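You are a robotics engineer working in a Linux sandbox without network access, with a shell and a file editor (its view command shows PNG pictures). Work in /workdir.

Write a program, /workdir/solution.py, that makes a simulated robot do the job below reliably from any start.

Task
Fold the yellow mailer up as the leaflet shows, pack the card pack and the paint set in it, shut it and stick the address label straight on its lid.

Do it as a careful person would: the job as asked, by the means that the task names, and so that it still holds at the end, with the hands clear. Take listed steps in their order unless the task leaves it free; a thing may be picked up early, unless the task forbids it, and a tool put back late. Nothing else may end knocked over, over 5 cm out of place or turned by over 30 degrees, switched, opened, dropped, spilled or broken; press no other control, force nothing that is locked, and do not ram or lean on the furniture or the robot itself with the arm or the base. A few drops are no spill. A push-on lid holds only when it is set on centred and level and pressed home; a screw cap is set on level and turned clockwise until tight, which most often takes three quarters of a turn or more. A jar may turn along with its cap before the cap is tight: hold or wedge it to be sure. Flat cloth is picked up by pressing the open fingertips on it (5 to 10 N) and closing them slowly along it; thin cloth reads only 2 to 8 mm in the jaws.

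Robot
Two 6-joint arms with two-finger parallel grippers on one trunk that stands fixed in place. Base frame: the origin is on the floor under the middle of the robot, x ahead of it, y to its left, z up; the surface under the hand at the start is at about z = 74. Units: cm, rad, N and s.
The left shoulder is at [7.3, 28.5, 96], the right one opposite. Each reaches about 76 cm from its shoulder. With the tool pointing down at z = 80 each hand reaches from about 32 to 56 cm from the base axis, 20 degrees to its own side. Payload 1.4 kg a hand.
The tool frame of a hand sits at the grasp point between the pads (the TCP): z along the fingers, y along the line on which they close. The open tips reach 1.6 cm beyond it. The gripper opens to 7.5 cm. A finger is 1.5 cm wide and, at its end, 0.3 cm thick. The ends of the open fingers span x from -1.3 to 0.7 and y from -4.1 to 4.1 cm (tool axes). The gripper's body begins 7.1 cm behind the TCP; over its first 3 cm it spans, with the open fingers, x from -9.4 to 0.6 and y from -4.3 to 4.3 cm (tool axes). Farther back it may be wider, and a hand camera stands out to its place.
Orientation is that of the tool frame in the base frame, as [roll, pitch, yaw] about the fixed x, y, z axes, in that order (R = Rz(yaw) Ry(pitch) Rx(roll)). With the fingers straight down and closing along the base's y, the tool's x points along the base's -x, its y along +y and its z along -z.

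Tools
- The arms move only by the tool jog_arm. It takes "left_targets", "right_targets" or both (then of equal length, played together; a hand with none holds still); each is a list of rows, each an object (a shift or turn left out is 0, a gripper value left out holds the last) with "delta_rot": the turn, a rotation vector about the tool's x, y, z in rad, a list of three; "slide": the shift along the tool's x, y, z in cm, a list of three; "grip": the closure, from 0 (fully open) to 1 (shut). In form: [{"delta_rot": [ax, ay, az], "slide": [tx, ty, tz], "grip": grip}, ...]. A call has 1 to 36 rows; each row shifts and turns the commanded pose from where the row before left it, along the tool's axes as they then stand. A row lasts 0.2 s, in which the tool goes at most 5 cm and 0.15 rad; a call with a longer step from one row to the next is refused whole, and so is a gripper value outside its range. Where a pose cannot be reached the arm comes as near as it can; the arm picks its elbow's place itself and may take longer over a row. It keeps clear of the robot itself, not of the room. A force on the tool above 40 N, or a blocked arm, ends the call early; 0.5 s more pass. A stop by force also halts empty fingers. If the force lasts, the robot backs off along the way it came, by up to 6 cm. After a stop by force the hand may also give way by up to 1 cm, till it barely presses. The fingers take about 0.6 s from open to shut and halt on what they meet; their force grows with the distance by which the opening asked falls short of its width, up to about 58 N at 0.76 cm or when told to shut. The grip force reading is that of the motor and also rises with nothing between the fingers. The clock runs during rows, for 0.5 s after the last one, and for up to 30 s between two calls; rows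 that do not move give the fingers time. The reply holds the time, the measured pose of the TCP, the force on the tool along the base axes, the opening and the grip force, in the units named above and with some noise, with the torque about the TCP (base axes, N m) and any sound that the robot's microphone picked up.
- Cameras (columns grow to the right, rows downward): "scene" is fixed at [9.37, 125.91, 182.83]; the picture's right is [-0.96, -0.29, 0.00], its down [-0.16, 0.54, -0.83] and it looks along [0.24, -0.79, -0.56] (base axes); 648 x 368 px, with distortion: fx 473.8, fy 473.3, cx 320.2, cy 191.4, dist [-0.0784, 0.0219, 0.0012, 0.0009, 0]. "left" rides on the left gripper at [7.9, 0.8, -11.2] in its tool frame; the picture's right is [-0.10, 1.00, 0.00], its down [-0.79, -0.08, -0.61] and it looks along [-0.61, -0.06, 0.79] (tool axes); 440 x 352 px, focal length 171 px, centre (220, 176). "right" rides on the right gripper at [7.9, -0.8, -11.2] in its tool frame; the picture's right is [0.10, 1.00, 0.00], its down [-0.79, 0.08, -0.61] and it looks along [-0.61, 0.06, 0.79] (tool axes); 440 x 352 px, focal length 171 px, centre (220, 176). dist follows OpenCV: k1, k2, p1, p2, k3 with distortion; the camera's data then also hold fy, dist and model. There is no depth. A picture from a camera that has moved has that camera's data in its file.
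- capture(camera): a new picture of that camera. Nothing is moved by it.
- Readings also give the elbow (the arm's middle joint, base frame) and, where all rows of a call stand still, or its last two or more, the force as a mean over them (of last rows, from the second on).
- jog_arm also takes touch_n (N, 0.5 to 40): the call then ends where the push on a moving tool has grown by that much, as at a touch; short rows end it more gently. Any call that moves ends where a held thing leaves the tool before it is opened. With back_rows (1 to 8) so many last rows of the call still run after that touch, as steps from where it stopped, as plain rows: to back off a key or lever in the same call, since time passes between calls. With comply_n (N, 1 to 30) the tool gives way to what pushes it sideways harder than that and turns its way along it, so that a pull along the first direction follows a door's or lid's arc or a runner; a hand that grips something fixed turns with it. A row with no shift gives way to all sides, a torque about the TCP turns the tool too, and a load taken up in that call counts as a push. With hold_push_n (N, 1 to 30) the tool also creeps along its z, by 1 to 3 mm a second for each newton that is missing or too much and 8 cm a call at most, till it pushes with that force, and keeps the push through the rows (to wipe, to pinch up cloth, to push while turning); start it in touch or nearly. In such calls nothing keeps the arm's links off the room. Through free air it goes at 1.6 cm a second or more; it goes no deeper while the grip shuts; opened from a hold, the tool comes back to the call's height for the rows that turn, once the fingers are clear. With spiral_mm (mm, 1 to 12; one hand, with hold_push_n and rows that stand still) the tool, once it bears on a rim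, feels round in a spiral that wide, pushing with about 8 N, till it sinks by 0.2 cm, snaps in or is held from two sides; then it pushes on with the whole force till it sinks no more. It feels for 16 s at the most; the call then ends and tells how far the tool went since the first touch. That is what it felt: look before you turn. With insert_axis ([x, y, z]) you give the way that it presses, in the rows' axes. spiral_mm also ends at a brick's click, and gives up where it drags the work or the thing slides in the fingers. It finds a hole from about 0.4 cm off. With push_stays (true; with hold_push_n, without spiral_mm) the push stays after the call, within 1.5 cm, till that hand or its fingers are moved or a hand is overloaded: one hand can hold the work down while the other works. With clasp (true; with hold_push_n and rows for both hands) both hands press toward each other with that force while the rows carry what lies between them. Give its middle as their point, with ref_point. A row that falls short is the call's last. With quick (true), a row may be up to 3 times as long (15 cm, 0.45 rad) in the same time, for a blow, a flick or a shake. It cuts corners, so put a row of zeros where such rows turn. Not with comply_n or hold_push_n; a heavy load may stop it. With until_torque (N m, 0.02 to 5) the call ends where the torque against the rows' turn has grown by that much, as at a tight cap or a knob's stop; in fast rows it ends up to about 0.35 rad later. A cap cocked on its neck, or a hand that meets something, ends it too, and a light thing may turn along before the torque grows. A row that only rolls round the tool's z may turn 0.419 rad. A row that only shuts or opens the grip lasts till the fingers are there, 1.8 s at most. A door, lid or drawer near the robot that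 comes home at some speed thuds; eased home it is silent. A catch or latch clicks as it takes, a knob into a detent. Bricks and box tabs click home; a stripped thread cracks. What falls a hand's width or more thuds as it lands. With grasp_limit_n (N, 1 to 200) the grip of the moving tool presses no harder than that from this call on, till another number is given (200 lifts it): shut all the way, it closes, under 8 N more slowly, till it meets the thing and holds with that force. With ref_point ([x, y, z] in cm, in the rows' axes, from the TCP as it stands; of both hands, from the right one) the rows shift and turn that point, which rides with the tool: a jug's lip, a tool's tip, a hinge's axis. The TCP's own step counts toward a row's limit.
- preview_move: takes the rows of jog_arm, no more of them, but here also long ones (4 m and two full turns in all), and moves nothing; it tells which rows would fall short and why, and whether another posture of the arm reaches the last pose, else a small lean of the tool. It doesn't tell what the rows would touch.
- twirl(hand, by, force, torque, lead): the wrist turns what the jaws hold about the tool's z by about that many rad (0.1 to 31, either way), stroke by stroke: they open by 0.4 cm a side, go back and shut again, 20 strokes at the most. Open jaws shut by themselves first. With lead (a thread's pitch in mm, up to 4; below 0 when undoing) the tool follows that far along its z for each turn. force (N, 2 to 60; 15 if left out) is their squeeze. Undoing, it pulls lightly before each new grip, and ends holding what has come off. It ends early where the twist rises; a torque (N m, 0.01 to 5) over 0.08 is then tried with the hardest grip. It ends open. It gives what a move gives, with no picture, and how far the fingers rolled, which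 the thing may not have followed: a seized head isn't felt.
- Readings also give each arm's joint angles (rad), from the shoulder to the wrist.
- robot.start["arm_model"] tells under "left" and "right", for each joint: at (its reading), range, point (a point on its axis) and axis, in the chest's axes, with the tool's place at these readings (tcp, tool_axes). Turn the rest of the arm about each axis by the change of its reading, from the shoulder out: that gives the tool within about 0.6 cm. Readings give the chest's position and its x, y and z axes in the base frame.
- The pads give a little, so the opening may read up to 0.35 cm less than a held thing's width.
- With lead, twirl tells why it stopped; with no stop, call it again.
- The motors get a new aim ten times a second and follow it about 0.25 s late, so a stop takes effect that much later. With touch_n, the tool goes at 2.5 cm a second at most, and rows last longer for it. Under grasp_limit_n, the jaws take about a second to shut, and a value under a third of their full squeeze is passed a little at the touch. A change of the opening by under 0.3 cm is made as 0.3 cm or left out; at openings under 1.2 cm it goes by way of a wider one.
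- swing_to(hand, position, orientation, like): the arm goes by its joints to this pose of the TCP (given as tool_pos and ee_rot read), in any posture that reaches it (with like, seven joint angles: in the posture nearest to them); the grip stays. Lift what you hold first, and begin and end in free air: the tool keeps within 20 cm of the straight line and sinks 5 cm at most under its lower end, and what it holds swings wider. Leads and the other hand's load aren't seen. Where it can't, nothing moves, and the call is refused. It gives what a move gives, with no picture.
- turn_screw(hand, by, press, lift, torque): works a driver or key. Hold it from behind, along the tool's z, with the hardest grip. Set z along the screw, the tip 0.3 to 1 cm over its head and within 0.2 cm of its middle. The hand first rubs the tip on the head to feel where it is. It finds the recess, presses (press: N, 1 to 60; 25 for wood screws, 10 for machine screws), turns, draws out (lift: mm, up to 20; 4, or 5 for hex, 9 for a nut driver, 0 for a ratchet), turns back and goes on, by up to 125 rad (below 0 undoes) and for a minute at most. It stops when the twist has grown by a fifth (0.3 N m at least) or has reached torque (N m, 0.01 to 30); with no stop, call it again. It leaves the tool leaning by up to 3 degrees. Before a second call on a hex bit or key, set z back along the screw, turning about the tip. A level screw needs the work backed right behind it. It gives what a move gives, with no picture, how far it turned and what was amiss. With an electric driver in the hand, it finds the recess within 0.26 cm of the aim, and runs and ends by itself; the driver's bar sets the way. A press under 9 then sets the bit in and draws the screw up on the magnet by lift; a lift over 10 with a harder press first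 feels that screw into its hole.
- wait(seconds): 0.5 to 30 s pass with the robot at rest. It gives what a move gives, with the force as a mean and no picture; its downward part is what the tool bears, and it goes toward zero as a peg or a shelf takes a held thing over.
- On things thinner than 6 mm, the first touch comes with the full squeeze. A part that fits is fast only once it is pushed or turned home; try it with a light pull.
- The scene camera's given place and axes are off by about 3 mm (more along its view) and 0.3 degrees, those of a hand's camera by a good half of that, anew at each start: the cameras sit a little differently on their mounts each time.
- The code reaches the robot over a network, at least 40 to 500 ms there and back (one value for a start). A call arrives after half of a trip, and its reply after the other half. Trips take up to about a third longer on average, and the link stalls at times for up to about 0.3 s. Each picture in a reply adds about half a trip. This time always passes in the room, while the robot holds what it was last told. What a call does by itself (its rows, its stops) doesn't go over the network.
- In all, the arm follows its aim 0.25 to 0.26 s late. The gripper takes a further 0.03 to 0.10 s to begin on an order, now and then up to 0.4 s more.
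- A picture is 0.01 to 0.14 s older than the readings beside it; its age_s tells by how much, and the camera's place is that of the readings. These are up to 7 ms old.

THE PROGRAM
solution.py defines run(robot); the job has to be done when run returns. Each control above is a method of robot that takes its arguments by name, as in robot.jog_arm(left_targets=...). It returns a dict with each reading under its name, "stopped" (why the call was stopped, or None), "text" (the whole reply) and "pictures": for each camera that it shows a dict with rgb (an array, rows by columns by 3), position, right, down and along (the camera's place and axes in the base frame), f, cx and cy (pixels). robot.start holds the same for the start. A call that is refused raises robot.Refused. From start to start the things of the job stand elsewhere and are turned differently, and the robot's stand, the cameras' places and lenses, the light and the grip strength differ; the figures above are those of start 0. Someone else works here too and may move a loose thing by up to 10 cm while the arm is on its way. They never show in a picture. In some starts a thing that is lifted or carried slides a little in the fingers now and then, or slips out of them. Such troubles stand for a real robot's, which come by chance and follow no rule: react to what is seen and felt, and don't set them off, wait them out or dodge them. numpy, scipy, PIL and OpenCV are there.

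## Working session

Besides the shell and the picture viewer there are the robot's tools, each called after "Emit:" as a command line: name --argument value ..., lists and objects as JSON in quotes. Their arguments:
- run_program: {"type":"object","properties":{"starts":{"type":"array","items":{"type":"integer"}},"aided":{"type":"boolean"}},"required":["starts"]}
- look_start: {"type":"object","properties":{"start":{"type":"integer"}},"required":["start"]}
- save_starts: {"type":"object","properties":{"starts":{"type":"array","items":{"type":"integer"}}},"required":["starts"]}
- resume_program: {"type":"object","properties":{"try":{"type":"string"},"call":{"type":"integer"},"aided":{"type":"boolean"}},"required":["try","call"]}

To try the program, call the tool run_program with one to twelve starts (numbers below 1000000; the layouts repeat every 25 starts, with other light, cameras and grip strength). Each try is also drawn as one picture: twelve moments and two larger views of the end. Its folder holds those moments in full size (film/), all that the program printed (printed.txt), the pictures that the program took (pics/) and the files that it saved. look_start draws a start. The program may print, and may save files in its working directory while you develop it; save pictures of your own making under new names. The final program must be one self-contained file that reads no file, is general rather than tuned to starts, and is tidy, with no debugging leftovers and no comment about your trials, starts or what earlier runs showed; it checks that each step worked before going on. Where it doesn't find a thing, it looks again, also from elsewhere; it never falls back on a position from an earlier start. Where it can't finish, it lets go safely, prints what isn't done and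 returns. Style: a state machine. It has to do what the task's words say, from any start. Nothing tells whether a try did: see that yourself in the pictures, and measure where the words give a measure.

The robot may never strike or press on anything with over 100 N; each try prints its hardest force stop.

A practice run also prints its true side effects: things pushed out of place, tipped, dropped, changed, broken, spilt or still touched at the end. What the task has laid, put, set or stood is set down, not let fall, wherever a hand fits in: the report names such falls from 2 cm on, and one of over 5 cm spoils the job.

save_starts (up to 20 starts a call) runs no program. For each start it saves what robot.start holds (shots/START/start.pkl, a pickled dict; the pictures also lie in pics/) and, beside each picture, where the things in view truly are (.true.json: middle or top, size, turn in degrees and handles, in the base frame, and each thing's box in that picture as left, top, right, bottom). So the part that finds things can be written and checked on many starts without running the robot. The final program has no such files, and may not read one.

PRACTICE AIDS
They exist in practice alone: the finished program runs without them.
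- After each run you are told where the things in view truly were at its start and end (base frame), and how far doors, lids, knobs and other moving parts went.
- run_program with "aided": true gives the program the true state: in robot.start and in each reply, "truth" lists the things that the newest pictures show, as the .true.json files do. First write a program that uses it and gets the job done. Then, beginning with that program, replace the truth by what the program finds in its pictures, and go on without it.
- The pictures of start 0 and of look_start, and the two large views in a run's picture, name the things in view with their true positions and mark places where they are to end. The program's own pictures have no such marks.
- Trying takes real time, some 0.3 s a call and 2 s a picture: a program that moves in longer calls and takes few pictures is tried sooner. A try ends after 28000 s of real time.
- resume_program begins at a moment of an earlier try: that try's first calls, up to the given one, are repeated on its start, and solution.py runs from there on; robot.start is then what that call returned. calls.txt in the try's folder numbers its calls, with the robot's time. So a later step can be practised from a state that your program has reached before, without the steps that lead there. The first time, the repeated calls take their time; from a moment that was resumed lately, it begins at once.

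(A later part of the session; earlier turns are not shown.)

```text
truly, parts that move: yellow mailer right inner wall turns from 90 (shut) to 0 (open) degrees: -0 at the start, -0.5 to 140.5 on the way, 96.6 at the end; yellow mailer right wall top turns from 90 (shut) to 0 (open) degrees: -0 at the start, -2.4 to 89.3 on the way, 82.6 at the end; yellow mailer front wall turns from 90 (shut) to 0 (open) degrees: -0 at the start, -0 to 146 on the way, 89.2 at the end; yellow mailer left front ear turns from 90 (shut) to 0 (open) degrees: -0 at the start, -26.1 to 161 on the way, 89.5 at the end; yellow mailer right outer wall turns from 90 (shut) to 0 (open) degrees: 0 at the start, -0.7 to 90.5 on the way, 89.6 at the end; yellow mailer right front ear turns from 90 (shut) to 0 (open) degrees: -0 at the start, -26.1 to 159.9 on the way, 89.5 at the end; yellow mailer right back ear turns from 90 (shut) to 0 (open) degrees: 0 at the start, 0 to 172 on the way, 89.5 at the end; yellow mailer left outer wall turns from 90 (shut) to 0 (open) degrees: -0 at the start, -0.1 to 101.1 on the way, 89.7 at the end
END None

start 78: the program ran to its end; ended at 1219 s after 702 calls; force stops 0; side effects: parcel lid is still touched; parcel flap is still touched; picture: runs/075_start78/film.png
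truly, at the start (base frame, cm): yellow mailer middle [36.5, -7.1, 74.1], turned -32.0 degrees; card pack middle [33.6, -36.0, 76.0], turned -171.0 degrees; yellow mailer inside top [36.7, -6.8, 74.3], turned -32.0 degrees; paint set middle [34.4, -45.9, 76.0], turned -178.0 degrees; address label middle [35.0, 31.7, 81.5], turned -122.0 degrees; label feeder middle [38.2, 29.6, 77.7], turned -122.0 degrees; folded painting t-shirt middle [37.0, 51.5, 77.1], turned -89.0 degrees; small goods board middle [34.0, -41.0, 74.5], turned -175.0 degrees; yellow mailer right front ear middle [41.8, -20.7, 74.1], turned to -0.0 degrees (shut 90.0, open 0.0); folded painting t-shirt middle [38.0, 51.9, 75.0], turned -91.0 degrees; yellow mailer front wall middle [31.8, -14.7, 74.1], turned to 0.0 degrees (shut 90.0, open 0.0); yellow mailer right outer wall middle [47.1, -13.6, 74.1], turned to -0.0 degrees (shut 90.0, open 0.0); yellow mailer right wall top middle [49.9, -15.4, 74.1], turned to 0.0 degrees (shut 90.0, open 0.0); yellow mailer right inner wall middle [52.8, -17.1, 74.1], turned to 0.0 degrees (shut 90.0, open 0.0); yellow mailer left front ear middle [22.0, -8.5, 74.1], turned to -0.0 degrees (shut 90.0, open 0.0); yellow mailer left lid wing middle [37.0, 13.6, 74.1], turned to 0.0 degrees (shut 90.0, open 0.0)
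truly, at the end (base frame, cm): yellow mailer middle [31.4, 17.8, 80.8], turned -38.0 degrees; card pack middle [34.7, 17.2, 82.1], turned -131.0 degrees; yellow mailer inside top [31.7, 18.2, 80.9], turned -38.0 degrees; paint set middle [29.6, 20.6, 81.1], turned -124.0 degrees; address label middle [35.0, 31.7, 81.5], turned -122.0 degrees; yellow mailer left lid wing middle [28.1, 29.7, 89.6], turned to 90.9 degrees (shut 90.0, open 0.0); yellow mailer tuck flap middle [34.6, 26.2, 95.1], turned to 119.4 degrees (shut 90.0, open 0.0); yellow mailer lid middle [35.8, 26.4, 90.3], turned to 0.6 degrees (shut 90.0, open 0.0); yellow mailer left inner wall middle [24.2, 25.6, 85.0], turned to 80.0 degrees (shut 90.0, open 0.0); yellow mailer left wall top middle [21.9, 27.2, 83.7], turned to 34.4 degrees (shut 90.0, open 0.0); yellow mailer left back ear middle [26.8, 26.7, 81.2], turned to 90.8 degrees (shut 90.0, open 0.0); yellow mailer right lid wing middle [40.6, 19.9, 92.6], turned to 94.4 degrees (shut 90.0, open 0.0); yellow mailer back wall middle [35.4, 23.2, 82.1], turned to 86.7 degrees (shut 90.0, open 0.0); yellow mailer left outer wall middle [23.0, 25.3, 81.3], turned to 58.2 degrees (shut 90.0, open 0.0); yellow mailer front wall middle [27.8, 14.5, 85.2], turned to 89.7 degrees (shut 90.0, open 0.0); label feeder middle [38.2, 29.6, 77.7], turned -122.0 degrees
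truly, parts that move: yellow mailer right front ear turns from 90 (shut) to 0 (open) degrees: -0 at the start, -21.5 to 172 on the way, 89.5 at the end; yellow mailer front wall turns from 90 (shut) to 0 (open) degrees: 0 at the start, 0 to 144.3 on the way, 89.7 at the end; yellow mailer right outer wall turns from 90 (shut) to 0 (open) degrees: -0 at the start, -0.2 to 90.6 on the way, 89.7 at the end; yellow mailer right wall top turns from 90 (shut) to 0 (open) degrees: 0 at the start, -2.4 to 89.8 on the way, 75.1 at the end; yellow mailer right inner wall turns from 90 (shut) to 0 (open) degrees: 0 at the start, 0 to 140 on the way, 104 at the end; yellow mailer left front ear turns from 90 (shut) to 0 (open) degrees: -0 at the start, -21.5 to 159.2 on the way, 87.6 at the end; yellow mailer left lid wing turns from 90 (shut) to 0 (open) degrees: 0 at the start, -1.4 to 166.5 on the way, 90.9 at the end; yellow mailer left back ear turns from 90 (shut) to 0 (open) degrees: 0 at the start, 0 to 164.1 on the way, 90.8 at the end
END make room to finish

start 79: the program ran to its end; ended at 1312 s after 825 calls; force stops 2, the hardest at 42 N; side effects: none; picture: runs/075_start79/film.png
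truly, at the start (base frame, cm): yellow mailer middle [36.9, -1.1, 74.1], turned -111.0 degrees; card pack middle [43.5, -38.3, 76.0], turned 16.0 degrees; yellow mailer inside top [37.3, -1.2, 74.3], turned -111.0 degrees; paint set middle [41.5, -28.5, 76.0], turned 9.0 degrees; address label middle [46.3, 36.0, 81.5], turned -122.0 degrees; yellow mailer front wall middle [28.6, 2.1, 74.1], turned to 0.0 degrees (shut 90.0, open 0.0); yellow mailer left front ear middle [32.8, 12.9, 74.1], turned to -0.0 degrees (shut 90.0, open 0.0); yellow mailer left outer wall middle [41.4, 10.5, 74.1], turned to -0.0 degrees (shut 90.0, open 0.0); yellow mailer right front ear middle [24.5, -8.8, 74.1], turned to -0.0 degrees (shut 90.0, open 0.0); yellow mailer left wall top middle [42.6, 13.6, 74.1], turned to 0.0 degrees (shut 90.0, open 0.0); yellow mailer left inner wall middle [43.8, 16.7, 74.1], turned to 0.0 degrees (shut 90.0, open 0.0); yellow mailer right inner wall middle [30.0, -18.9, 74.1], turned to 0.0 degrees (shut 90.0, open 0.0); yellow mailer right outer wall middle [32.4, -12.7, 74.1], turned to -0.0 degrees (shut 90.0, open 0.0); yellow mailer right wall top middle [31.2, -15.8, 74.1], turned to 0.0 degrees (shut 90.0, open 0.0); yellow mailer back wall middle [45.3, -4.3, 74.1], turned to -0.0 degrees (shut 90.0, open 0.0); yellow mailer left back ear middle [49.3, 6.6, 74.1], turned to 0.0 degrees (shut 90.0, open 0.0)
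truly, at the end (base frame, cm): address label middle [44.2, -1.7, 80.2], turned -103.0 degrees; small goods board middle [42.5, -33.4, 74.5], turned 12.0 degrees; label feeder middle [49.5, 34.0, 77.7], turned -122.0 degrees; yellow mailer right wall top middle [41.6, -10.6, 80.3], turned to 75.7 degrees (shut 90.0, open 0.0); yellow mailer right outer wall middle [41.5, -10.9, 77.2], turned to 89.7 degrees (shut 90.0, open 0.0); yellow mailer right inner wall middle [41.6, -10.3, 77.4], turned to 103.4 degrees (shut 90.0, open 0.0); yellow mailer left wall top middle [46.0, 6.8, 80.3], turned to 77.5 degrees (shut 90.0, open 0.0); yellow mailer left outer wall middle [46.1, 7.2, 77.2], turned to 89.7 degrees (shut 90.0, open 0.0); yellow mailer left inner wall middle [45.9, 6.5, 77.4], turned to 101.7 degrees (shut 90.0, open 0.0); folded painting t-shirt middle [42.0, 56.5, 77.1], turned -89.0 degrees; yellow mailer lid middle [43.8, -1.9, 80.0], turned to 91.2 degrees (shut 90.0, open 0.0); yellow mailer front wall middle [38.0, -0.4, 77.2], turned to 89.3 degrees (shut 90.0, open 0.0); folded painting t-shirt middle [43.0, 56.9, 75.0], turned -91.0 degrees; blue ringed brush middle [62.0, -41.2, 76.1], turned -90.0 degrees; red ringed brush middle [62.0, -44.3, 76.1], turned -90.0 degrees; yellow ringed brush middle [62.0, -47.4, 76.1], turned -90.0 degrees
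truly, parts that move: yellow mailer front wall turns from 90 (shut) to 0 (open) degrees: 0 at the start, 0 to 145.9 on the way, 89.3 at the end; yellow mailer left front ear turns from 90 (shut) to 0 (open) degrees: -0 at the start, -25.8 to 162.6 on the way, 89.5 at the end; yellow mailer left outer wall turns from 90 (shut) to 0 (open) degrees: -0 at the start, -0.1 to 101.5 on the way, 89.7 at the end; yellow mailer right front ear turns from 90 (shut) to 0 (open) degrees: -0 at the start, -25.8 to 169.7 on the way, 89.5 at the end; yellow mailer left wall top turns from 90 (shut) to 0 (open) degrees: 0 at the start, -1.9 to 89.7 on the way, 77.5 at the end; yellow mailer left inner wall turns from 90 (shut) to 0 (open) degrees: 0 at the start, 0 to 136.8 on the way, 101.7 at the end; yellow mailer right inner wall turns from 90 (shut) to 0 (open) degrees: 0 at the start, 0 to 132 on the way, 103.4 at the end; yellow mailer right outer wall turns from 90 (shut) to 0 (open) degrees: -0 at the start, -0.7 to 90.6 on the way, 89.7 at the end
END None

start 81: the program ran to its end; ended at 1120 s after 679 calls; force stops 1, the hardest at 40 N; side effects: goods board was pushed out of place; parcel left side is still touched; parcel left inner is still touched; picture: runs/075_start81/film.png
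truly, at the start (base frame, cm): yellow mailer middle [39.2, -15.2, 74.2], turned -58.0 degrees; card pack middle [56.7, -36.1, 76.1], turned 108.0 degrees; yellow mailer inside top [39.5, -15.0, 74.3], turned -58.0 degrees; paint set middle [46.9, -38.5, 76.1], turned 101.0 degrees; address label middle [40.2, 25.4, 81.5], turned -115.0 degrees; yellow mailer left inner wall middle [29.1, 1.1, 74.2], turned to -0.0 degrees (shut 90.0, open 0.0); yellow mailer left wall top middle [30.9, -1.7, 74.2], turned to -0.0 degrees (shut 90.0, open 0.0); yellow mailer right front ear middle [37.8, -29.7, 74.1], turned to -0.0 degrees (shut 90.0, open 0.0); yellow mailer left outer wall middle [32.7, -4.6, 74.2], turned to -0.0 degrees (shut 90.0, open 0.0); yellow mailer left front ear middle [25.6, -9.9, 74.1], turned to -0.0 degrees (shut 90.0, open 0.0); yellow mailer front wall middle [31.6, -19.9, 74.1], turned to 0.0 degrees (shut 90.0, open 0.0); yellow mailer left back ear middle [40.6, -0.6, 74.2], turned to 0.0 degrees (shut 90.0, open 0.0); yellow mailer right outer wall middle [45.7, -25.7, 74.2], turned to 0.0 degrees (shut 90.0, open 0.0); yellow mailer right wall top middle [47.5, -28.6, 74.2], turned to -0.0 degrees (shut 90.0, open 0.0); yellow mailer right inner wall middle [49.3, -31.4, 74.1], turned to -0.0 degrees (shut 90.0, open 0.0); small goods board middle [51.8, -37.3, 74.6], turned 104.0 degrees
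truly, at the end (base frame, cm): yellow mailer middle [42.0, -0.1, 74.1], turned -91.0 degrees; card pack middle [48.9, -29.4, 76.0], turned 115.0 degrees; paint set middle [39.3, -34.0, 76.0], turned 112.0 degrees; address label middle [40.2, 25.4, 81.5], turned -115.0 degrees; yellow mailer left outer wall middle [42.1, 9.2, 77.2], turned to 90.3 degrees (shut 90.0, open 0.0); yellow mailer left inner wall middle [42.1, 8.6, 77.4], turned to 106.6 degrees (shut 90.0, open 0.0); yellow mailer left front ear middle [38.8, 9.0, 77.1], turned to 89.8 degrees (shut 90.0, open 0.0); yellow mailer left wall top middle [42.1, 8.9, 80.3], turned to 73.6 degrees (shut 90.0, open 0.0); yellow mailer left back ear middle [45.5, 8.9, 77.1], turned to 89.8 degrees (shut 90.0, open 0.0); yellow mailer right inner wall middle [41.7, -19.2, 74.2], turned to 0.0 degrees (shut 90.0, open 0.0); yellow mailer right wall top middle [41.7, -15.9, 74.2], turned to 0.0 degrees (shut 90.0, open 0.0); yellow mailer front wall middle [36.1, 0.0, 77.2], turned to 89.9 degrees (shut 90.0, open 0.0); yellow mailer back wall middle [47.9, -0.2, 77.2], turned to 88.6 degrees (shut 90.0, open 0.0); yellow mailer right outer wall middle [41.8, -12.5, 74.2], turned to 0.1 degrees (shut 90.0, open 0.0); yellow mailer left lid wing middle [48.3, 10.3, 86.1], turned to -1.1 degrees (shut 90.0, open 0.0); small goods board middle [43.9, -31.8, 74.5], turned 115.0 degrees
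truly, parts that move: yellow mailer left inner wall turns from 90 (shut) to 0 (open) degrees: -0 at the start, -6.4 to 139 on the way, 106.6 at the end; yellow mailer left wall top turns from 90 (shut) to 0 (open) degrees: -0 at the start, -1.8 to 87.3 on the way, 73.6 at the end; yellow mailer right front ear turns from 90 (shut) to 0 (open) degrees: -0 at the start, -22.2 to 165.3 on the way, 90.6 at the end; yellow mailer left outer wall turns from 90 (shut) to 0 (open) degrees: -0 at the start, -0.3 to 102.7 on the way, 90.3 at the end; yellow mailer left front ear turns from 90 (shut) to 0 (open) degrees: -0 at the start, -22.2 to 154 on the way, 89.8 at the end; yellow mailer front wall turns from 90 (shut) to 0 (open) degrees: 0 at the start, 0 to 144.6 on the way, 89.9 at the end; yellow mailer left back ear turns from 90 (shut) to 0 (open) degrees: 0 at the start, 0 to 160 on the way, 89.8 at the end; yellow mailer right outer wall turns from 90 (shut) to 0 (open) degrees: 0 at the start, -3.8 to 0.6 on the way, 0.1 at the end
END raise the second side wall

start 82: the program ran to its end; ended at 1411 s after 830 calls; force stops 0; side effects: none; picture: runs/075_start82/film.png
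truly, at the start (base frame, cm): yellow mailer middle [40.0, -17.0, 74.1], turned -70.0 degrees; card pack middle [38.1, -46.6, 76.0], turned -113.0 degrees; yellow mailer inside top [40.3, -16.8, 74.3], turned -70.0 degrees; paint set middle [47.0, -51.1, 76.0], turned -120.0 degrees; address label middle [51.3, 18.0, 81.5], turned -102.0 degrees; yellow mailer left front ear middle [27.8, -9.0, 74.1], turned to -0.0 degrees (shut 90.0, open 0.0); yellow mailer left wall top middle [34.7, -2.1, 74.1], turned to 0.0 degrees (shut 90.0, open 0.0); yellow mailer left inner wall middle [33.6, 1.0, 74.1], turned to 0.0 degrees (shut 90.0, open 0.0); yellow mailer left outer wall middle [35.8, -5.3, 74.1], turned to -0.0 degrees (shut 90.0, open 0.0); yellow mailer right front ear middle [35.5, -30.9, 74.1], turned to -0.0 degrees (shut 90.0, open 0.0); yellow mailer front wall middle [31.6, -20.0, 74.1], turned to 0.0 degrees (shut 90.0, open 0.0); yellow mailer right outer wall middle [44.1, -28.7, 74.1], turned to -0.0 degrees (shut 90.0, open 0.0); yellow mailer left back ear middle [44.4, -3.1, 74.1], turned to 0.0 degrees (shut 90.0, open 0.0); yellow mailer right wall top middle [45.2, -31.8, 74.1], turned to 0.0 degrees (shut 90.0, open 0.0); yellow mailer right inner wall middle [46.4, -35.0, 74.1], turned to 0.0 degrees (shut 90.0, open 0.0); yellow mailer back wall middle [48.4, -14.0, 74.1], turned to -0.0 degrees (shut 90.0, open 0.0)
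truly, at the end (base frame, cm): yellow mailer middle [40.1, -4.6, 74.1], turned -82.0 degrees; card pack middle [40.9, -7.6, 75.2], turned 9.0 degrees; yellow mailer inside top [40.5, -4.6, 74.3], turned -82.0 degrees; paint set middle [47.0, -51.1, 76.0], turned -120.0 degrees; address label middle [51.3, 18.0, 81.5], turned -102.0 degrees; yellow mailer right wall top middle [41.4, -13.6, 80.3], turned to 85.8 degrees (shut 90.0, open 0.0); yellow mailer front wall middle [34.3, -5.5, 77.2], turned to 89.4 degrees (shut 90.0, open 0.0); yellow mailer lid middle [46.1, -3.8, 86.0], turned to -0.5 degrees (shut 90.0, open 0.0); yellow mailer right inner wall middle [41.4, -13.2, 77.3], turned to 93.5 degrees (shut 90.0, open 0.0); yellow mailer right outer wall middle [41.5, -13.9, 77.2], turned to 89.6 degrees (shut 90.0, open 0.0); yellow mailer right lid wing middle [47.6, -14.1, 86.1], turned to 0.9 degrees (shut 90.0, open 0.0); yellow mailer tuck flap middle [46.3, -3.7, 94.4], turned to -0.0 degrees (shut 90.0, open 0.0); yellow mailer back wall middle [46.0, -3.8, 77.2], turned to 89.4 degrees (shut 90.0, open 0.0); yellow mailer left wall top middle [38.8, 4.3, 80.4], turned to 73.8 degrees (shut 90.0, open 0.0); yellow mailer left inner wall middle [38.9, 3.9, 77.4], turned to 105.3 degrees (shut 90.0, open 0.0); yellow mailer left outer wall middle [38.8, 4.6, 77.2], turned to 89.8 degrees (shut 90.0, open 0.0)
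truly, parts that move: yellow mailer left front ear turns from 90 (shut) to 0 (open) degrees: -0 at the start, -27.9 to 163.4 on the way, 89.5 at the end; yellow mailer left wall top turns from 90 (shut) to 0 (open) degrees: 0 at the start, -1.8 to 80.9 on the way, 73.8 at the end; yellow mailer left inner wall turns from 90 (shut) to 0 (open) degrees: 0 at the start, 0 to 136.7 on the way, 105.3 at the end; yellow mailer left outer wall turns from 90 (shut) to 0 (open) degrees: -0 at the start, -0.1 to 100.9 on the way, 89.8 at the end; yellow mailer right front ear turns from 90 (shut) to 0 (open) degrees: -0 at the start, -27.9 to 164.6 on the way, 89.5 at the end; yellow mailer front wall turns from 90 (shut) to 0 (open) degrees: 0 at the start, 0 to 147.1 on the way, 89.4 at the end; yellow mailer right outer wall turns from 90 (shut) to 0 (open) degrees: -0 at the start, -0.5 to 90.6 on the way, 89.6 at the end; yellow mailer left back ear turns from 90 (shut) to 0 (open) degrees: 0 at the start, 0 to 165 on the way, 90.4 at the end
END stopped

start 83: the program ran to its end; ended at 1130 s after 704 calls; force stops 0; side effects: none; picture: runs/075_start83/film.png
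truly, at the start (base frame, cm): yellow mailer middle [39.2, 3.2, 74.1], turned -128.0 degrees; card pack middle [31.6, -29.0, 76.0], turned -87.0 degrees; yellow mailer inside top [39.5, 3.0, 74.3], turned -128.0 degrees; paint set middle [41.6, -29.1, 76.0], turned -94.0 degrees; address label middle [33.5, 35.7, 81.5], turned -79.0 degrees; yellow mailer right back ear middle [39.0, -11.3, 74.1], turned to 0.0 degrees (shut 90.0, open 0.0); yellow mailer right inner wall middle [27.4, -11.9, 74.1], turned to 0.0 degrees (shut 90.0, open 0.0); yellow mailer right wall top middle [29.5, -9.2, 74.1], turned to 0.0 degrees (shut 90.0, open 0.0); yellow mailer right outer wall middle [31.6, -6.6, 74.1], turned to -0.0 degrees (shut 90.0, open 0.0); yellow mailer right lid wing middle [46.8, -16.0, 74.1], turned to 0.0 degrees (shut 90.0, open 0.0); small goods board middle [36.6, -29.0, 74.5], turned -91.0 degrees; yellow mailer front wall middle [32.1, 8.7, 74.1], turned to 0.0 degrees (shut 90.0, open 0.0); yellow mailer back wall middle [46.2, -2.3, 74.1], turned to -0.0 degrees (shut 90.0, open 0.0); yellow mailer right front ear middle [25.1, -0.5, 74.1], turned to -0.0 degrees (shut 90.0, open 0.0); yellow mailer lid middle [53.2, -7.6, 74.1], turned to -0.0 degrees (shut 90.0, open 0.0); yellow mailer left front ear middle [39.3, 17.8, 74.1], turned to -0.0 degrees (shut 90.0, open 0.0)
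truly, at the end (base frame, cm): address label middle [41.8, -1.6, 80.2], turned -95.0 degrees; label feeder middle [37.2, 36.4, 77.7], turned -79.0 degrees; small goods board middle [36.6, -29.0, 74.5], turned -91.0 degrees; yellow mailer right wall top middle [41.4, -11.0, 80.4], turned to 72.7 degrees (shut 90.0, open 0.0); yellow mailer right outer wall middle [41.4, -11.3, 77.2], turned to 89.8 degrees (shut 90.0, open 0.0); yellow mailer right inner wall middle [41.4, -10.6, 77.4], turned to 106.4 degrees (shut 90.0, open 0.0); yellow mailer left wall top middle [42.6, 7.0, 80.3], turned to 76.3 degrees (shut 90.0, open 0.0); yellow mailer left outer wall middle [42.7, 7.3, 77.2], turned to 89.7 degrees (shut 90.0, open 0.0); yellow mailer left inner wall middle [42.6, 6.6, 77.4], turned to 102.8 degrees (shut 90.0, open 0.0); folded painting t-shirt middle [37.0, 56.5, 77.1], turned -89.0 degrees; blue ringed brush middle [57.0, -41.2, 76.1], turned -90.0 degrees; yellow mailer lid middle [42.0, -2.0, 80.0], turned to 91.2 degrees (shut 90.0, open 0.0); folded painting t-shirt middle [38.0, 56.9, 75.0], turned -91.0 degrees; yellow mailer front wall middle [36.1, -1.6, 77.2], turned to 89.3 degrees (shut 90.0, open 0.0); red ringed brush middle [57.0, -44.3, 76.1], turned -90.0 degrees; yellow ringed brush middle [57.0, -47.4, 76.1], turned -90.0 degrees
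truly, parts that move: yellow mailer right back ear turns from 90 (shut) to 0 (open) degrees: 0 at the start, 0 to 161.1 on the way, 89.6 at the end; yellow mailer right inner wall turns from 90 (shut) to 0 (open) degrees: 0 at the start, -6.3 to 136.7 on the way, 106.4 at the end; yellow mailer right wall top turns from 90 (shut) to 0 (open) degrees: 0 at the start, -2.5 to 90 on the way, 72.7 at the end; yellow mailer right outer wall turns from 90 (shut) to 0 (open) degrees: -0 at the start, -0.2 to 102.8 on the way, 89.8 at the end; yellow mailer right lid wing turns from 90 (shut) to 0 (open) degrees: 0 at the start, 0 to 172 on the way, 94.6 at the end; yellow mailer front wall turns from 90 (shut) to 0 (open) degrees: 0 at the start, 0 to 147.2 on the way, 89.3 at the end; yellow mailer back wall turns from 90 (shut) to 0 (open) degrees: -0 at the start, -2.8 to 92.4 on the way, 91.1 at the end; yellow mailer right front ear turns from 90 (shut) to 0 (open) degrees: -0 at the start, -27.9 to 160 on the way, 89.6 at the end
END None

start 86: the program ran to its end; ended at 1331 s after 889 calls; force stops 2, the hardest at 40 N; side effects: parcel left front ear is still touched; parcel left inner is still touched; picture: runs/075_start86/film.png
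truly, at the start (base frame, cm): yellow mailer middle [46.0, -7.9, 74.1], turned -119.0 degrees; card pack middle [42.3, -38.6, 76.0], turned -99.0 degrees; yellow mailer inside top [46.3, -8.1, 74.3], turned -119.0 degrees; paint set middle [52.0, -40.8, 76.0], turned -106.0 degrees; address label middle [41.8, 24.9, 81.5], turned -78.0 degrees; yellow mailer right inner wall middle [36.8, -24.6, 74.1], turned to 0.0 degrees (shut 90.0, open 0.0); yellow mailer right wall top middle [38.4, -21.7, 74.1], turned to 0.0 degrees (shut 90.0, open 0.0); yellow mailer right outer wall middle [40.0, -18.7, 74.1], turned to -0.0 degrees (shut 90.0, open 0.0); small goods board middle [47.2, -39.7, 74.5], turned -103.0 degrees; yellow mailer right back ear middle [48.1, -22.3, 74.1], turned to 0.0 degrees (shut 90.0, open 0.0); yellow mailer right front ear middle [32.7, -13.8, 74.1], turned to -0.0 degrees (shut 90.0, open 0.0); yellow mailer front wall middle [38.2, -3.6, 74.1], turned to 0.0 degrees (shut 90.0, open 0.0); yellow mailer left front ear middle [43.9, 6.5, 74.1], turned to -0.0 degrees (shut 90.0, open 0.0); yellow mailer right lid wing middle [56.6, -25.6, 74.1], turned to 0.0 degrees (shut 90.0, open 0.0); yellow mailer back wall middle [53.9, -12.2, 74.1], turned to -0.0 degrees (shut 90.0, open 0.0); label feeder middle [45.6, 25.7, 77.7], turned -78.0 degrees
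truly, at the end (base frame, cm): yellow mailer middle [37.9, -2.5, 74.1], turned -87.0 degrees; card pack middle [38.2, -6.2, 75.2], turned 4.0 degrees; paint set middle [38.3, -0.2, 75.2], turned 2.0 degrees; address label middle [41.8, 24.9, 81.5], turned -78.0 degrees; yellow mailer left front ear middle [34.2, 6.0, 77.1], turned to 95.2 degrees (shut 90.0, open 0.0); yellow mailer left outer wall middle [37.3, 9.8, 74.6], turned to 8.7 degrees (shut 90.0, open 0.0); yellow mailer left back ear middle [40.7, 6.7, 77.1], turned to 87.0 degrees (shut 90.0, open 0.0); yellow mailer left inner wall middle [37.2, 10.7, 77.3], turned to 88.9 degrees (shut 90.0, open 0.0); yellow mailer left wall top middle [37.1, 13.0, 75.4], turned to 48.6 degrees (shut 90.0, open 0.0); yellow mailer right lid wing middle [44.3, -12.7, 86.1], turned to 2.9 degrees (shut 90.0, open 0.0); yellow mailer front wall middle [32.0, -2.9, 77.2], turned to 89.9 degrees (shut 90.0, open 0.0); yellow mailer back wall middle [43.8, -2.2, 77.2], turned to 89.8 degrees (shut 90.0, open 0.0); yellow mailer left lid wing middle [43.3, 8.2, 86.1], turned to -1.1 degrees (shut 90.0, open 0.0); yellow mailer lid middle [43.8, -2.2, 86.0], turned to 0.5 degrees (shut 90.0, open 0.0); yellow mailer tuck flap middle [43.8, -2.2, 94.4], turned to 0.1 degrees (shut 90.0, open 0.0); yellow mailer right wall top middle [38.4, -11.6, 80.3], turned to 79.3 degrees (shut 90.0, open 0.0)
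truly, parts that move: yellow mailer right inner wall turns from 90 (shut) to 0 (open) degrees: 0 at the start, 0 to 140.7 on the way, 99.9 at the end; yellow mailer right wall top turns from 90 (shut) to 0 (open) degrees: 0 at the start, -2.3 to 90 on the way, 79.3 at the end; yellow mailer right outer wall turns from 90 (shut) to 0 (open) degrees: -0 at the start, -0.1 to 90.6 on the way, 89.6 at the end; yellow mailer right back ear turns from 90 (shut) to 0 (open) degrees: 0 at the start, 0 to 172 on the way, 89.5 at the end; yellow mailer right front ear turns from 90 (shut) to 0 (open) degrees: -0 at the start, -27.9 to 146.7 on the way, 89.5 at the end; yellow mailer front wall turns from 90 (shut) to 0 (open) degrees: 0 at the start, 0 to 147.1 on the way, 89.9 at the end; yellow mailer left front ear turns from 90 (shut) to 0 (open) degrees: -0 at the start, -27.9 to 164.7 on the way, 95.2 at the end; yellow mailer right lid wing turns from 90 (shut) to 0 (open) degrees: 0 at the start, 0 to 3 on the way, 2.9 at the end
END fold the right wing
```

```bash
cd /workdir; wc -l src/*.py; ls runs | tail -15; cat src/g_job.py
```

```text
   331 src/a_geo.py
   318 src/b_arm.py
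   384 src/c_see.py
   101 src/c_spot.py
   228 src/c_watch.py
   495 src/d_fold.py
   151 src/e_pack.py
   104 src/f_label.py
   438 src/g_job.py
  2550 total
072_start70
073_start1
074_start2
075_start72
075_start73
075_start74
075_start75
075_start76
075_start77
075_start78
075_start79
075_start81
075_start82
075_start83
075_start86


# ---------------------------------------------------------------- the job

RIGHT, LEFT = 1, -1
FIRST, SECOND = 1, -1
ROOMY, DRAG_EFFORT, IMPOSSIBLE = 4, 4, 1000
HANDLES = ['front', *product(('inner', 'back ear'), (RIGHT, LEFT))]


class Job(Labeller):
    """The states of the job. Each does nothing that is done already, and raises Trouble if it did not work."""

    first = None    # the side that is folded first

    def angle(self, name):
        return self.mailer.angles[name]

    def hand_at(self, side):
        """The hand next to a side of the mailer."""
        return self.hands[-side]

    def park_both(self):
        for hand in sorted(self.hands.values(), key=lambda hand: -hand.pose[2, 3]):
            self.park(hand)

    # -- getting ready

    def find_mailer(self):
        self.park_both()
        views = [self.view(self.shoot(hand)) for hand in self.hands.values()] + [self.scene_view()]
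        self.mailer = search(views, Mailer(np.eye(4)), list(product((30, 40, 50), (-15, -5, 5, 15))), range(0, 360, 20))
        shapes = apply(self.mailer.frames, CORNERS)
        self.expect(silhouette(views, self.mailer) > 0.3 * sum(view.total(view.clear, shapes) for view in views) + 500,
               'the flat mailer is not to be seen')

    def calibrate(self):
        """Picture the flat mailer from high up, map the table, then go on from lower down."""
        shots = [self.shoot(hand) for hand in self.hands.values()]
        for count, height, passes in ((3, 14, (True, False)), (7, 5, (True, False))):
            for hand in self.hands.values():
                self.tour(hand, count, height, shots)
            shots += [self.shoot(hand) for hand in self.hands.values()]
            self.expect(self.fit_arms(shots, passes) > 0.8, 'the mailer moved while it was being measured')
            self.survey()
            self.park_both()

    def place_mailer(self, phase):
        """Drag the mailer to where the states of a phase have most room, unless they have enough where it is."""
        if self.angle('lid') > 45:
            return
        stay = Rehearsal(self, self.mailer.place).effort(phase) + ROOMY * max(self.setbacks - 1, 0)
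        if stay < ROOMY:
            return
        efforts = [(stay - DRAG_EFFORT, None)]
        for place in self.work_places():
            efforts.append((Rehearsal(self, place).effort(phase), place))
            if sum(effort < IMPOSSIBLE for effort, _ in efforts) > 4:
                break
        least, goal = min(efforts, key=lambda pair: pair[0])
        if goal is None:
            return
        for attempt in range(1, 9):
            self.free_hands()
            self.drag(self.slide_path(goal))
            miss = max(distance(self.mailer.place, goal) / vec(1, 0.05))
            if miss < 0.9 or miss < 3.5 and Rehearsal(self, self.mailer.place).effort(phase) < least + 1.5 * attempt:
                return
        raise Trouble('the mailer does not follow')

    def drag(self, path):
        """Pull the mailer along a path by the flap that serves best."""
        costs = {}
        for name in HANDLES:
            flat = self.angle(name) < FLIPPED - 4
            if name in self.locked and name != 'front' or flat and not self.imagine(self.mailer, self.plan_flip, name):
                continue
            way = self.imagine(self.mailer.but({name: FLIPPED}) if flat else self.mailer, self.plan_drag, name, path)
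            if way:
                costs[name] = way.cost + 0.7 * flat
                if costs[name] < 3:
                    break
        self.expect(costs, 'no flap to drag the mailer by')
        name = min(costs, key=costs.get)
        self.loosen(name)
        way = self.plan_drag(name, path)
        self.pinch(name, way)
        self.lead(way.hand, way.settings[-1], press=1)
        self.relax(way.hand, [name], 1)
        self.let_go(way.hand)
        self.look(thorough=True)

    # -- folding

    def loosen(self, name):
        """Get a flap's edge off the table."""
        if self.angle(name) < FLIPPED - 4:
            way = self.plan_flip(name)
            self.arrive(way)
            for dip in (5.5, 8, 4, 10):
                self.flip(name, way, dip)
                self.look(thorough=True)
                if self.angle(name) >= FLIPPED - 4:
                    return
            raise Trouble('a flap does not come off the table')

    def crease(self, name):
        """Bend a flap well past upright, so that it stays half up."""
        if self.angle(name) < 50:
            self.loosen(name)
            goals = (120, 110, 100) if name == 'front' else (140, 132, 124, 116)
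            way = self.plan_pinch(name, self.hands.values(), ALONG[kind(name)][:2 + (name != 'front')],
                               [[{name: angle}] for angle in goals])
            self.pinch(name, way)
            self.lead(way.hand, way.settings[-1], press=5.5)
            self.relax(way.hand, [name], 3)
            self.let_go(way.hand)
            self.look(thorough=True)
            self.expect(self.angle(name) > 42, 'a flap has not taken its crease')

    def push_up(self, name, side, angle, spot, wanted, usual):
        """Sweep a flap round until it stays at the wanted angle, or nearly; `usual` is how a sweep leaves the flaps."""
        hand = self.hand_at(side)
        for _ in range(2):
            if self.angle(name) < wanted and name not in self.locked:
                self.sweep(name, self.steadied(hand, self.plan_sweep, name, hand, angle, spot))
                self.bent.update(usual)
                self.mailer = self.mailer.but(usual)
                self.look(thorough=True)
        self.expect(self.angle(name) > wanted - 8, 'a flap does not stay up')

    def stand_front(self):
        """Also settles which side is folded first: the one that leaves the nearer hand to hoist the back wall."""
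        if self.first is None:
            side = RIGHT if apply(self.mailer.place, 9 * Y)[1] > 0 else LEFT
            self.push_up('front', side, 162, (-4 * side, 4.8), 81, {'front': 83, ('front ear', RIGHT): -8, ('front ear', LEFT): -8})
            self.first = side

    def fold_ears(self, which):
        side = which * self.first
        front, back = ('front ear', side), ('back ear', side)
        if self.angle(('outer', side)) < 35:
            self.push_up(front, side, 148, (-1.6 * side, 4), 79, {front: 87})
            self.push_up(back, side, 152, (0, 4), 80, {back: 87})

    def raise_side(self, which):
        side = which * self.first
        hand, outer, inner = self.hand_at(side), ('outer', side), ('inner', side)
        if self.angle(outer) < 35:
            stories = [[{outer: 48, inner: angle - 48}, {outer: 96, inner: angle - 96}] for angle in (120, 108, 96)]
            way = self.steadied(hand, self.plan_pinch, inner, [hand], (0, 2, -2), stories, 2.4, side * vec(0, 12, 25, 35, 45))
            self.pinch(inner, way)
            self.lead(hand, way.settings[-1])
            self.relax(hand, [outer, inner])
            self.let_go(hand)
            self.look(thorough=True)
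            self.expect(self.angle(outer) >= 35, 'a side wall does not stay up')

    def plan_hoist(self, side):
        """A pinch on a back ear that raises the back wall by a stage, or from half way up to the top."""
        now = self.angle('back')
        goals = [95] if now > 15 else []
        goals += [angle for angle in (87, 79, 71, 62, 54) if (now + 15) / 0.58 < angle < now + 65]
        return self.plan_pinch(('back ear', side), [self.hand_at(side)], (side, 0), [[{'back': angle}] for angle in goals],
                               2.8, -side * vec(0, 10, 20, 30, 40, 50))

    def raise_back(self):
        """One hand holds the front wall upright; the other hoists the back wall by its ear, and keeps hold."""
        if self.locked:
            return
        side = -self.first
        hand, helper, ear = self.hand_at(side), self.hand_at(-side), ('back ear', side)
        self.lift_off(hand)
        brace = self.plan_pinch('front', [helper], [5 * side], [[{'front': 89}]], 2.4, side * vec(15, 25))
        self.pinch('front', brace)
        self.lead(helper, brace.settings[-1], press=3)
        self.lead(helper, [{}], press=10)
        for _ in range(6):
            way = self.plan_hoist(side)
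            self.pinch(ear, way)
            if way.settings[-1][0]['back'] > 90:
                break
            self.lead(hand, way.settings[-1], press=3)
            self.relax(hand, ['back', ear], 2)
            self.let_go(hand)
            self.look(thorough=True)
        else:
            raise Trouble('the back wall does not come up')
        self.lead(hand, [{}], press=4)
        self.relax(helper, ['front'], 2)
        self.let_go(helper)
        self.park(helper)
        self.lead(hand, way.settings[-1], press=4)
        self.lead(hand, [{'back': 97}], press=9)
        self.mailer = self.mailer.but({'back': 90})

    def roll_side(self, which):
        """Roll a side wall over its ears and click its tabs home; the other hand holds the back wall or the other side."""
        side = which * self.first
        hand, helper = self.hand_at(side), self.hand_at(-side)
        if ('outer', side) in self.locked:
            return
        if which == FIRST:
            self.lead(helper, [{'back': 88}], press=9)
        plan = self.plan_roll if which == FIRST else partial(self.steadied, hand, self.plan_roll)
        self.roll(side, plan(hand, side))
        if which == FIRST:
            self.jaws(hand, 1.5)
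            self.lead(helper, [{'back': 97}], press=9)
        self.seat(hand, side)
        parts = ['front', 'back', *product(SIDE_PARTS, [side])]
        self.locked.update(parts)
        self.mailer = self.mailer.but({**dict.fromkeys(parts, 90), 'lid': 0})
        (self.let_go if which == FIRST else self.lift_off)(helper)
        M = self.over_wall(side, 0.9, 1, 3.5)
        self.move(hand, Target(M, 1.8), loose=True)
        self.hold(hand, M, 5)
        if which == SECOND:
            self.lift_off(hand)
        self.look(thorough=True)

    # -- packing, shutting and labelling

    def in_box(self, name, M):
        return np.all(np.abs(apply(inv(self.mailer.place) @ M, solid(SIZES[name]))[:, :2]) < (9.2, 6.4))

    def pack(self, name):
        if name in self.aboard:
            return
        self.confirm(name)
        if not self.in_box(name, self.things[name]):
            way = self.plan_pack(name)
            self.pick(name, way)
            self.stow(name, way.hand, way.settings[1])
            self.look(thorough=True)
            self.confirm(name)
            self.expect(self.in_box(name, self.things[name]), 'the %s is not in the box' % name)
        self.aboard[name] = inv(self.mailer.place) @ self.things.pop(name)
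        self.obstacles.pop(name, None)
        self.astray.discard(name)

    def fold_wing(self, side):
        if self.angle('lid') < 45:
            self.push_up(('wing', side), side, 156, (side, 4), 86, {('wing', side): 93})
            self.lift_off(self.hand_at(-side))

    def fold_tuck(self):
        if self.angle('tuck') < 45:
            self.crease_tuck(self.plan_tuck())
            self.look(thorough=True)
            self.expect(self.angle('tuck') > 40, 'the tuck flap has not taken its crease')

    def shut_lid(self):
        if self.angle('lid') < 82:
            self.shut(self.plan_shut())
            self.park_both()
            self.look(thorough=True)
            self.expect(self.angle('lid') >= 82, 'the lid does not stay shut')
        self.locked.update(NAMES)
        self.mailer = self.seen = self.mailer.but({'lid': 90, 'tuck': 90})

    def stick_label(self):
        if 'label' in self.aboard:
            return
        if not self.carried:
            self.confirm('label')
            if not self.on_lid(self.things['label']):
                self.peel(self.plan_peel())
        if self.carried:
            self.lay()
            self.look()
            self.confirm('label')
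        self.expect(self.on_lid(self.things['label']), 'the label is not on the lid')
        self.astray.discard('label')
        self.aboard['label'] = inv(self.mailer.place) @ self.things.pop('label')

    def on_lid(self, M):
        return distance(M, self.label_spot())[0] < 5

    def press_label(self):
        self.rub(self.plan_rub())
        self.park_both()
        self.things['label'] = self.mailer.place @ self.aboard.pop('label')
        self.look()
        self.stick_label()

    # -- after trouble

    def free_hands(self):
        """Put back goods that are carried, let go of the mailer and park."""
        for hand, (name, grip, source) in list(self.carried.items()):
            if name in GOODS and hand.opening > 3:
                with suppress(Trouble):
                    self.travel(hand, shifted(source, 3.5 * Z))
                    self.set_down(hand, source, grip)
            if name in GOODS and hand in self.carried:
                self.hand_over(hand)
            if name in self.things:
                self.astray.add(name)
        for hand in sorted(self.hands.values(), key=lambda hand: hand.busy is not None):
            if hand.busy not in (None, True):
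                held = hand.busy[0]
                self.mailer = self.mailer.but({name: self.rests[name] for name in (held, PANELS[held][0])})
            M, hand.busy = hand.pose, None
            if M[2, 3] < TABLE + 24 and distance(M, hand.parking)[0] > 2 and hand not in self.carried:
                gape = Target(M, min(hand.opening + 2.5, OPEN))
                with suppress(Trouble):
                    self.move(hand, Target(M, hand.opening), gape, gape, loose=True, grasp_limit_n=200)
                    self.withdraw(hand, M)
        self.park_both()

    def recover(self):
        self.free_hands()
        if self.table_edge:
            self.locked.discard('lid')
            self.doubts = np.maximum(self.doubts, 12)
            self.look(thorough=True)
            if self.astray:
                for name in list(self.things):
                    self.seek(name, self.things[name])


class Rehearsal(Job):
    """The job in thought, with the mailer in some place: every move goes as planned."""

    def __init__(self, job, place):
        vars(self).update(deepcopy({**vars(job), 'robot': None, 'views': []}))
        self.costs = [0]
        if place is not job.mailer.place:
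            self.mailer = job.mailer.but({'place': place})
            for hand in self.hands.values():
                hand.busy = None

    def effort(self, phase):
        """How cramped the states of a phase are; very much so for each that cannot be reached."""
        for done, (action, *arguments) in enumerate(phase.values()):
            try:
                action(self, *arguments)
            except Trouble:
                return IMPOSSIBLE * (len(phase) - done) + DRAG_EFFORT
        return np.sum(np.maximum(np.subtract(self.costs, 1.5), 0) ** 2)

    def choose(self, *arguments, **options):
        way = super().choose(*arguments, **options)
        self.costs.append(way.cost)
        return way

    def move(self, hand, *targets, **options):
        hand.target = hand.line(targets[-1:], np.inf, np.inf)[-1]
        hand.opening = max(hand.target.opening, CARD)

    def travel(self, hand, goal, opening=None):
        self.move(hand, Target(goal, opening))

    def notice(self, name, expected=None):
        return expected, True

    def skip(self, *arguments, **options):
        pass

    expect = play = jaws = wait = settle = look = confirm = seat = skip


# The states, phase by phase. After trouble the machine goes back to the start of the phase.
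PHASES = {
    'get ready': {
        'find the mailer': (Job.find_mailer,),
        'calibrate the arms': (Job.calibrate,)},
    'crease': {
        'crease the front wall': (Job.crease, 'front'),
        'crease the right back ear': (Job.crease, ('back ear', RIGHT)),
        'crease the left back ear': (Job.crease, ('back ear', LEFT)),
        'crease the right inner wall': (Job.crease, ('inner', RIGHT)),
        'crease the left inner wall': (Job.crease, ('inner', LEFT))},
    'fold the first side': {
        'stand the front wall up': (Job.stand_front,),
        'fold the first ears in': (Job.fold_ears, FIRST),
        'raise the first side wall': (Job.raise_side, FIRST),
        'raise the back wall': (Job.raise_back,),
        'roll the first side wall over': (Job.roll_side, FIRST)},
    'fold the second side': {
        'fold the second ears in': (Job.fold_ears, SECOND),
        'raise the second side wall': (Job.raise_side, SECOND),
        'roll the second side wall over': (Job.roll_side, SECOND)},
    'pack': {
        'pack the card pack': (Job.pack, 'card pack'),
        'pack the paint set': (Job.pack, 'paint set')},
    'finish': {
        'fold the right wing': (Job.fold_wing, RIGHT),
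        'fold the left wing': (Job.fold_wing, LEFT),
        'fold the tuck flap': (Job.fold_tuck,),
        'shut the lid': (Job.shut_lid,),
        'stick the label on': (Job.stick_label,),
        'press the label down': (Job.press_label,)}}
TRIES = 5


def state_table():
    """state: (action and its arguments, next state, state after trouble)."""
    rows = []
    for title, phase in PHASES.items():
        states = {'make room to ' + title: (Job.place_mailer, phase), **phase} if rows else phase
        rows += [(state, action, next(iter(states))) for state, action in states.items()]
    return {state: (action, after[0], back) for (state, action, back), after in zip(rows, rows[1:] + [[None]])}


STATES = state_table()


def work(job, state):
    """Run the machine from a state on. Gives the state that it had to give up in, if any."""
    failures, troubled = Counter(), False
    while state:
        (action, *arguments), onward, back = STATES[state]
        try:
            if troubled:
                job.recover()
            job.setbacks = max(failures.values(), default=0)
            action(job, *arguments)
            failures[state], state, troubled = 0, onward, False
        except (Trouble, job.robot.Refused) as error:
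            print('Could not %s: %s.' % (state, error))
            failures[state] += 1
            if failures[state] >= TRIES:
                return state
            state, troubled = back, True
    return None


def run(robot):
    job, order = Job(robot), list(STATES)
    stuck = work(job, order[0])
    if stuck:
        with suppress(Trouble, robot.Refused):
            job.free_hands()
        print('Not done: %s.' % ', '.join(order[order.index(stuck):]))
    else:
        print('The mailer is folded, packed, shut and labelled.')
```

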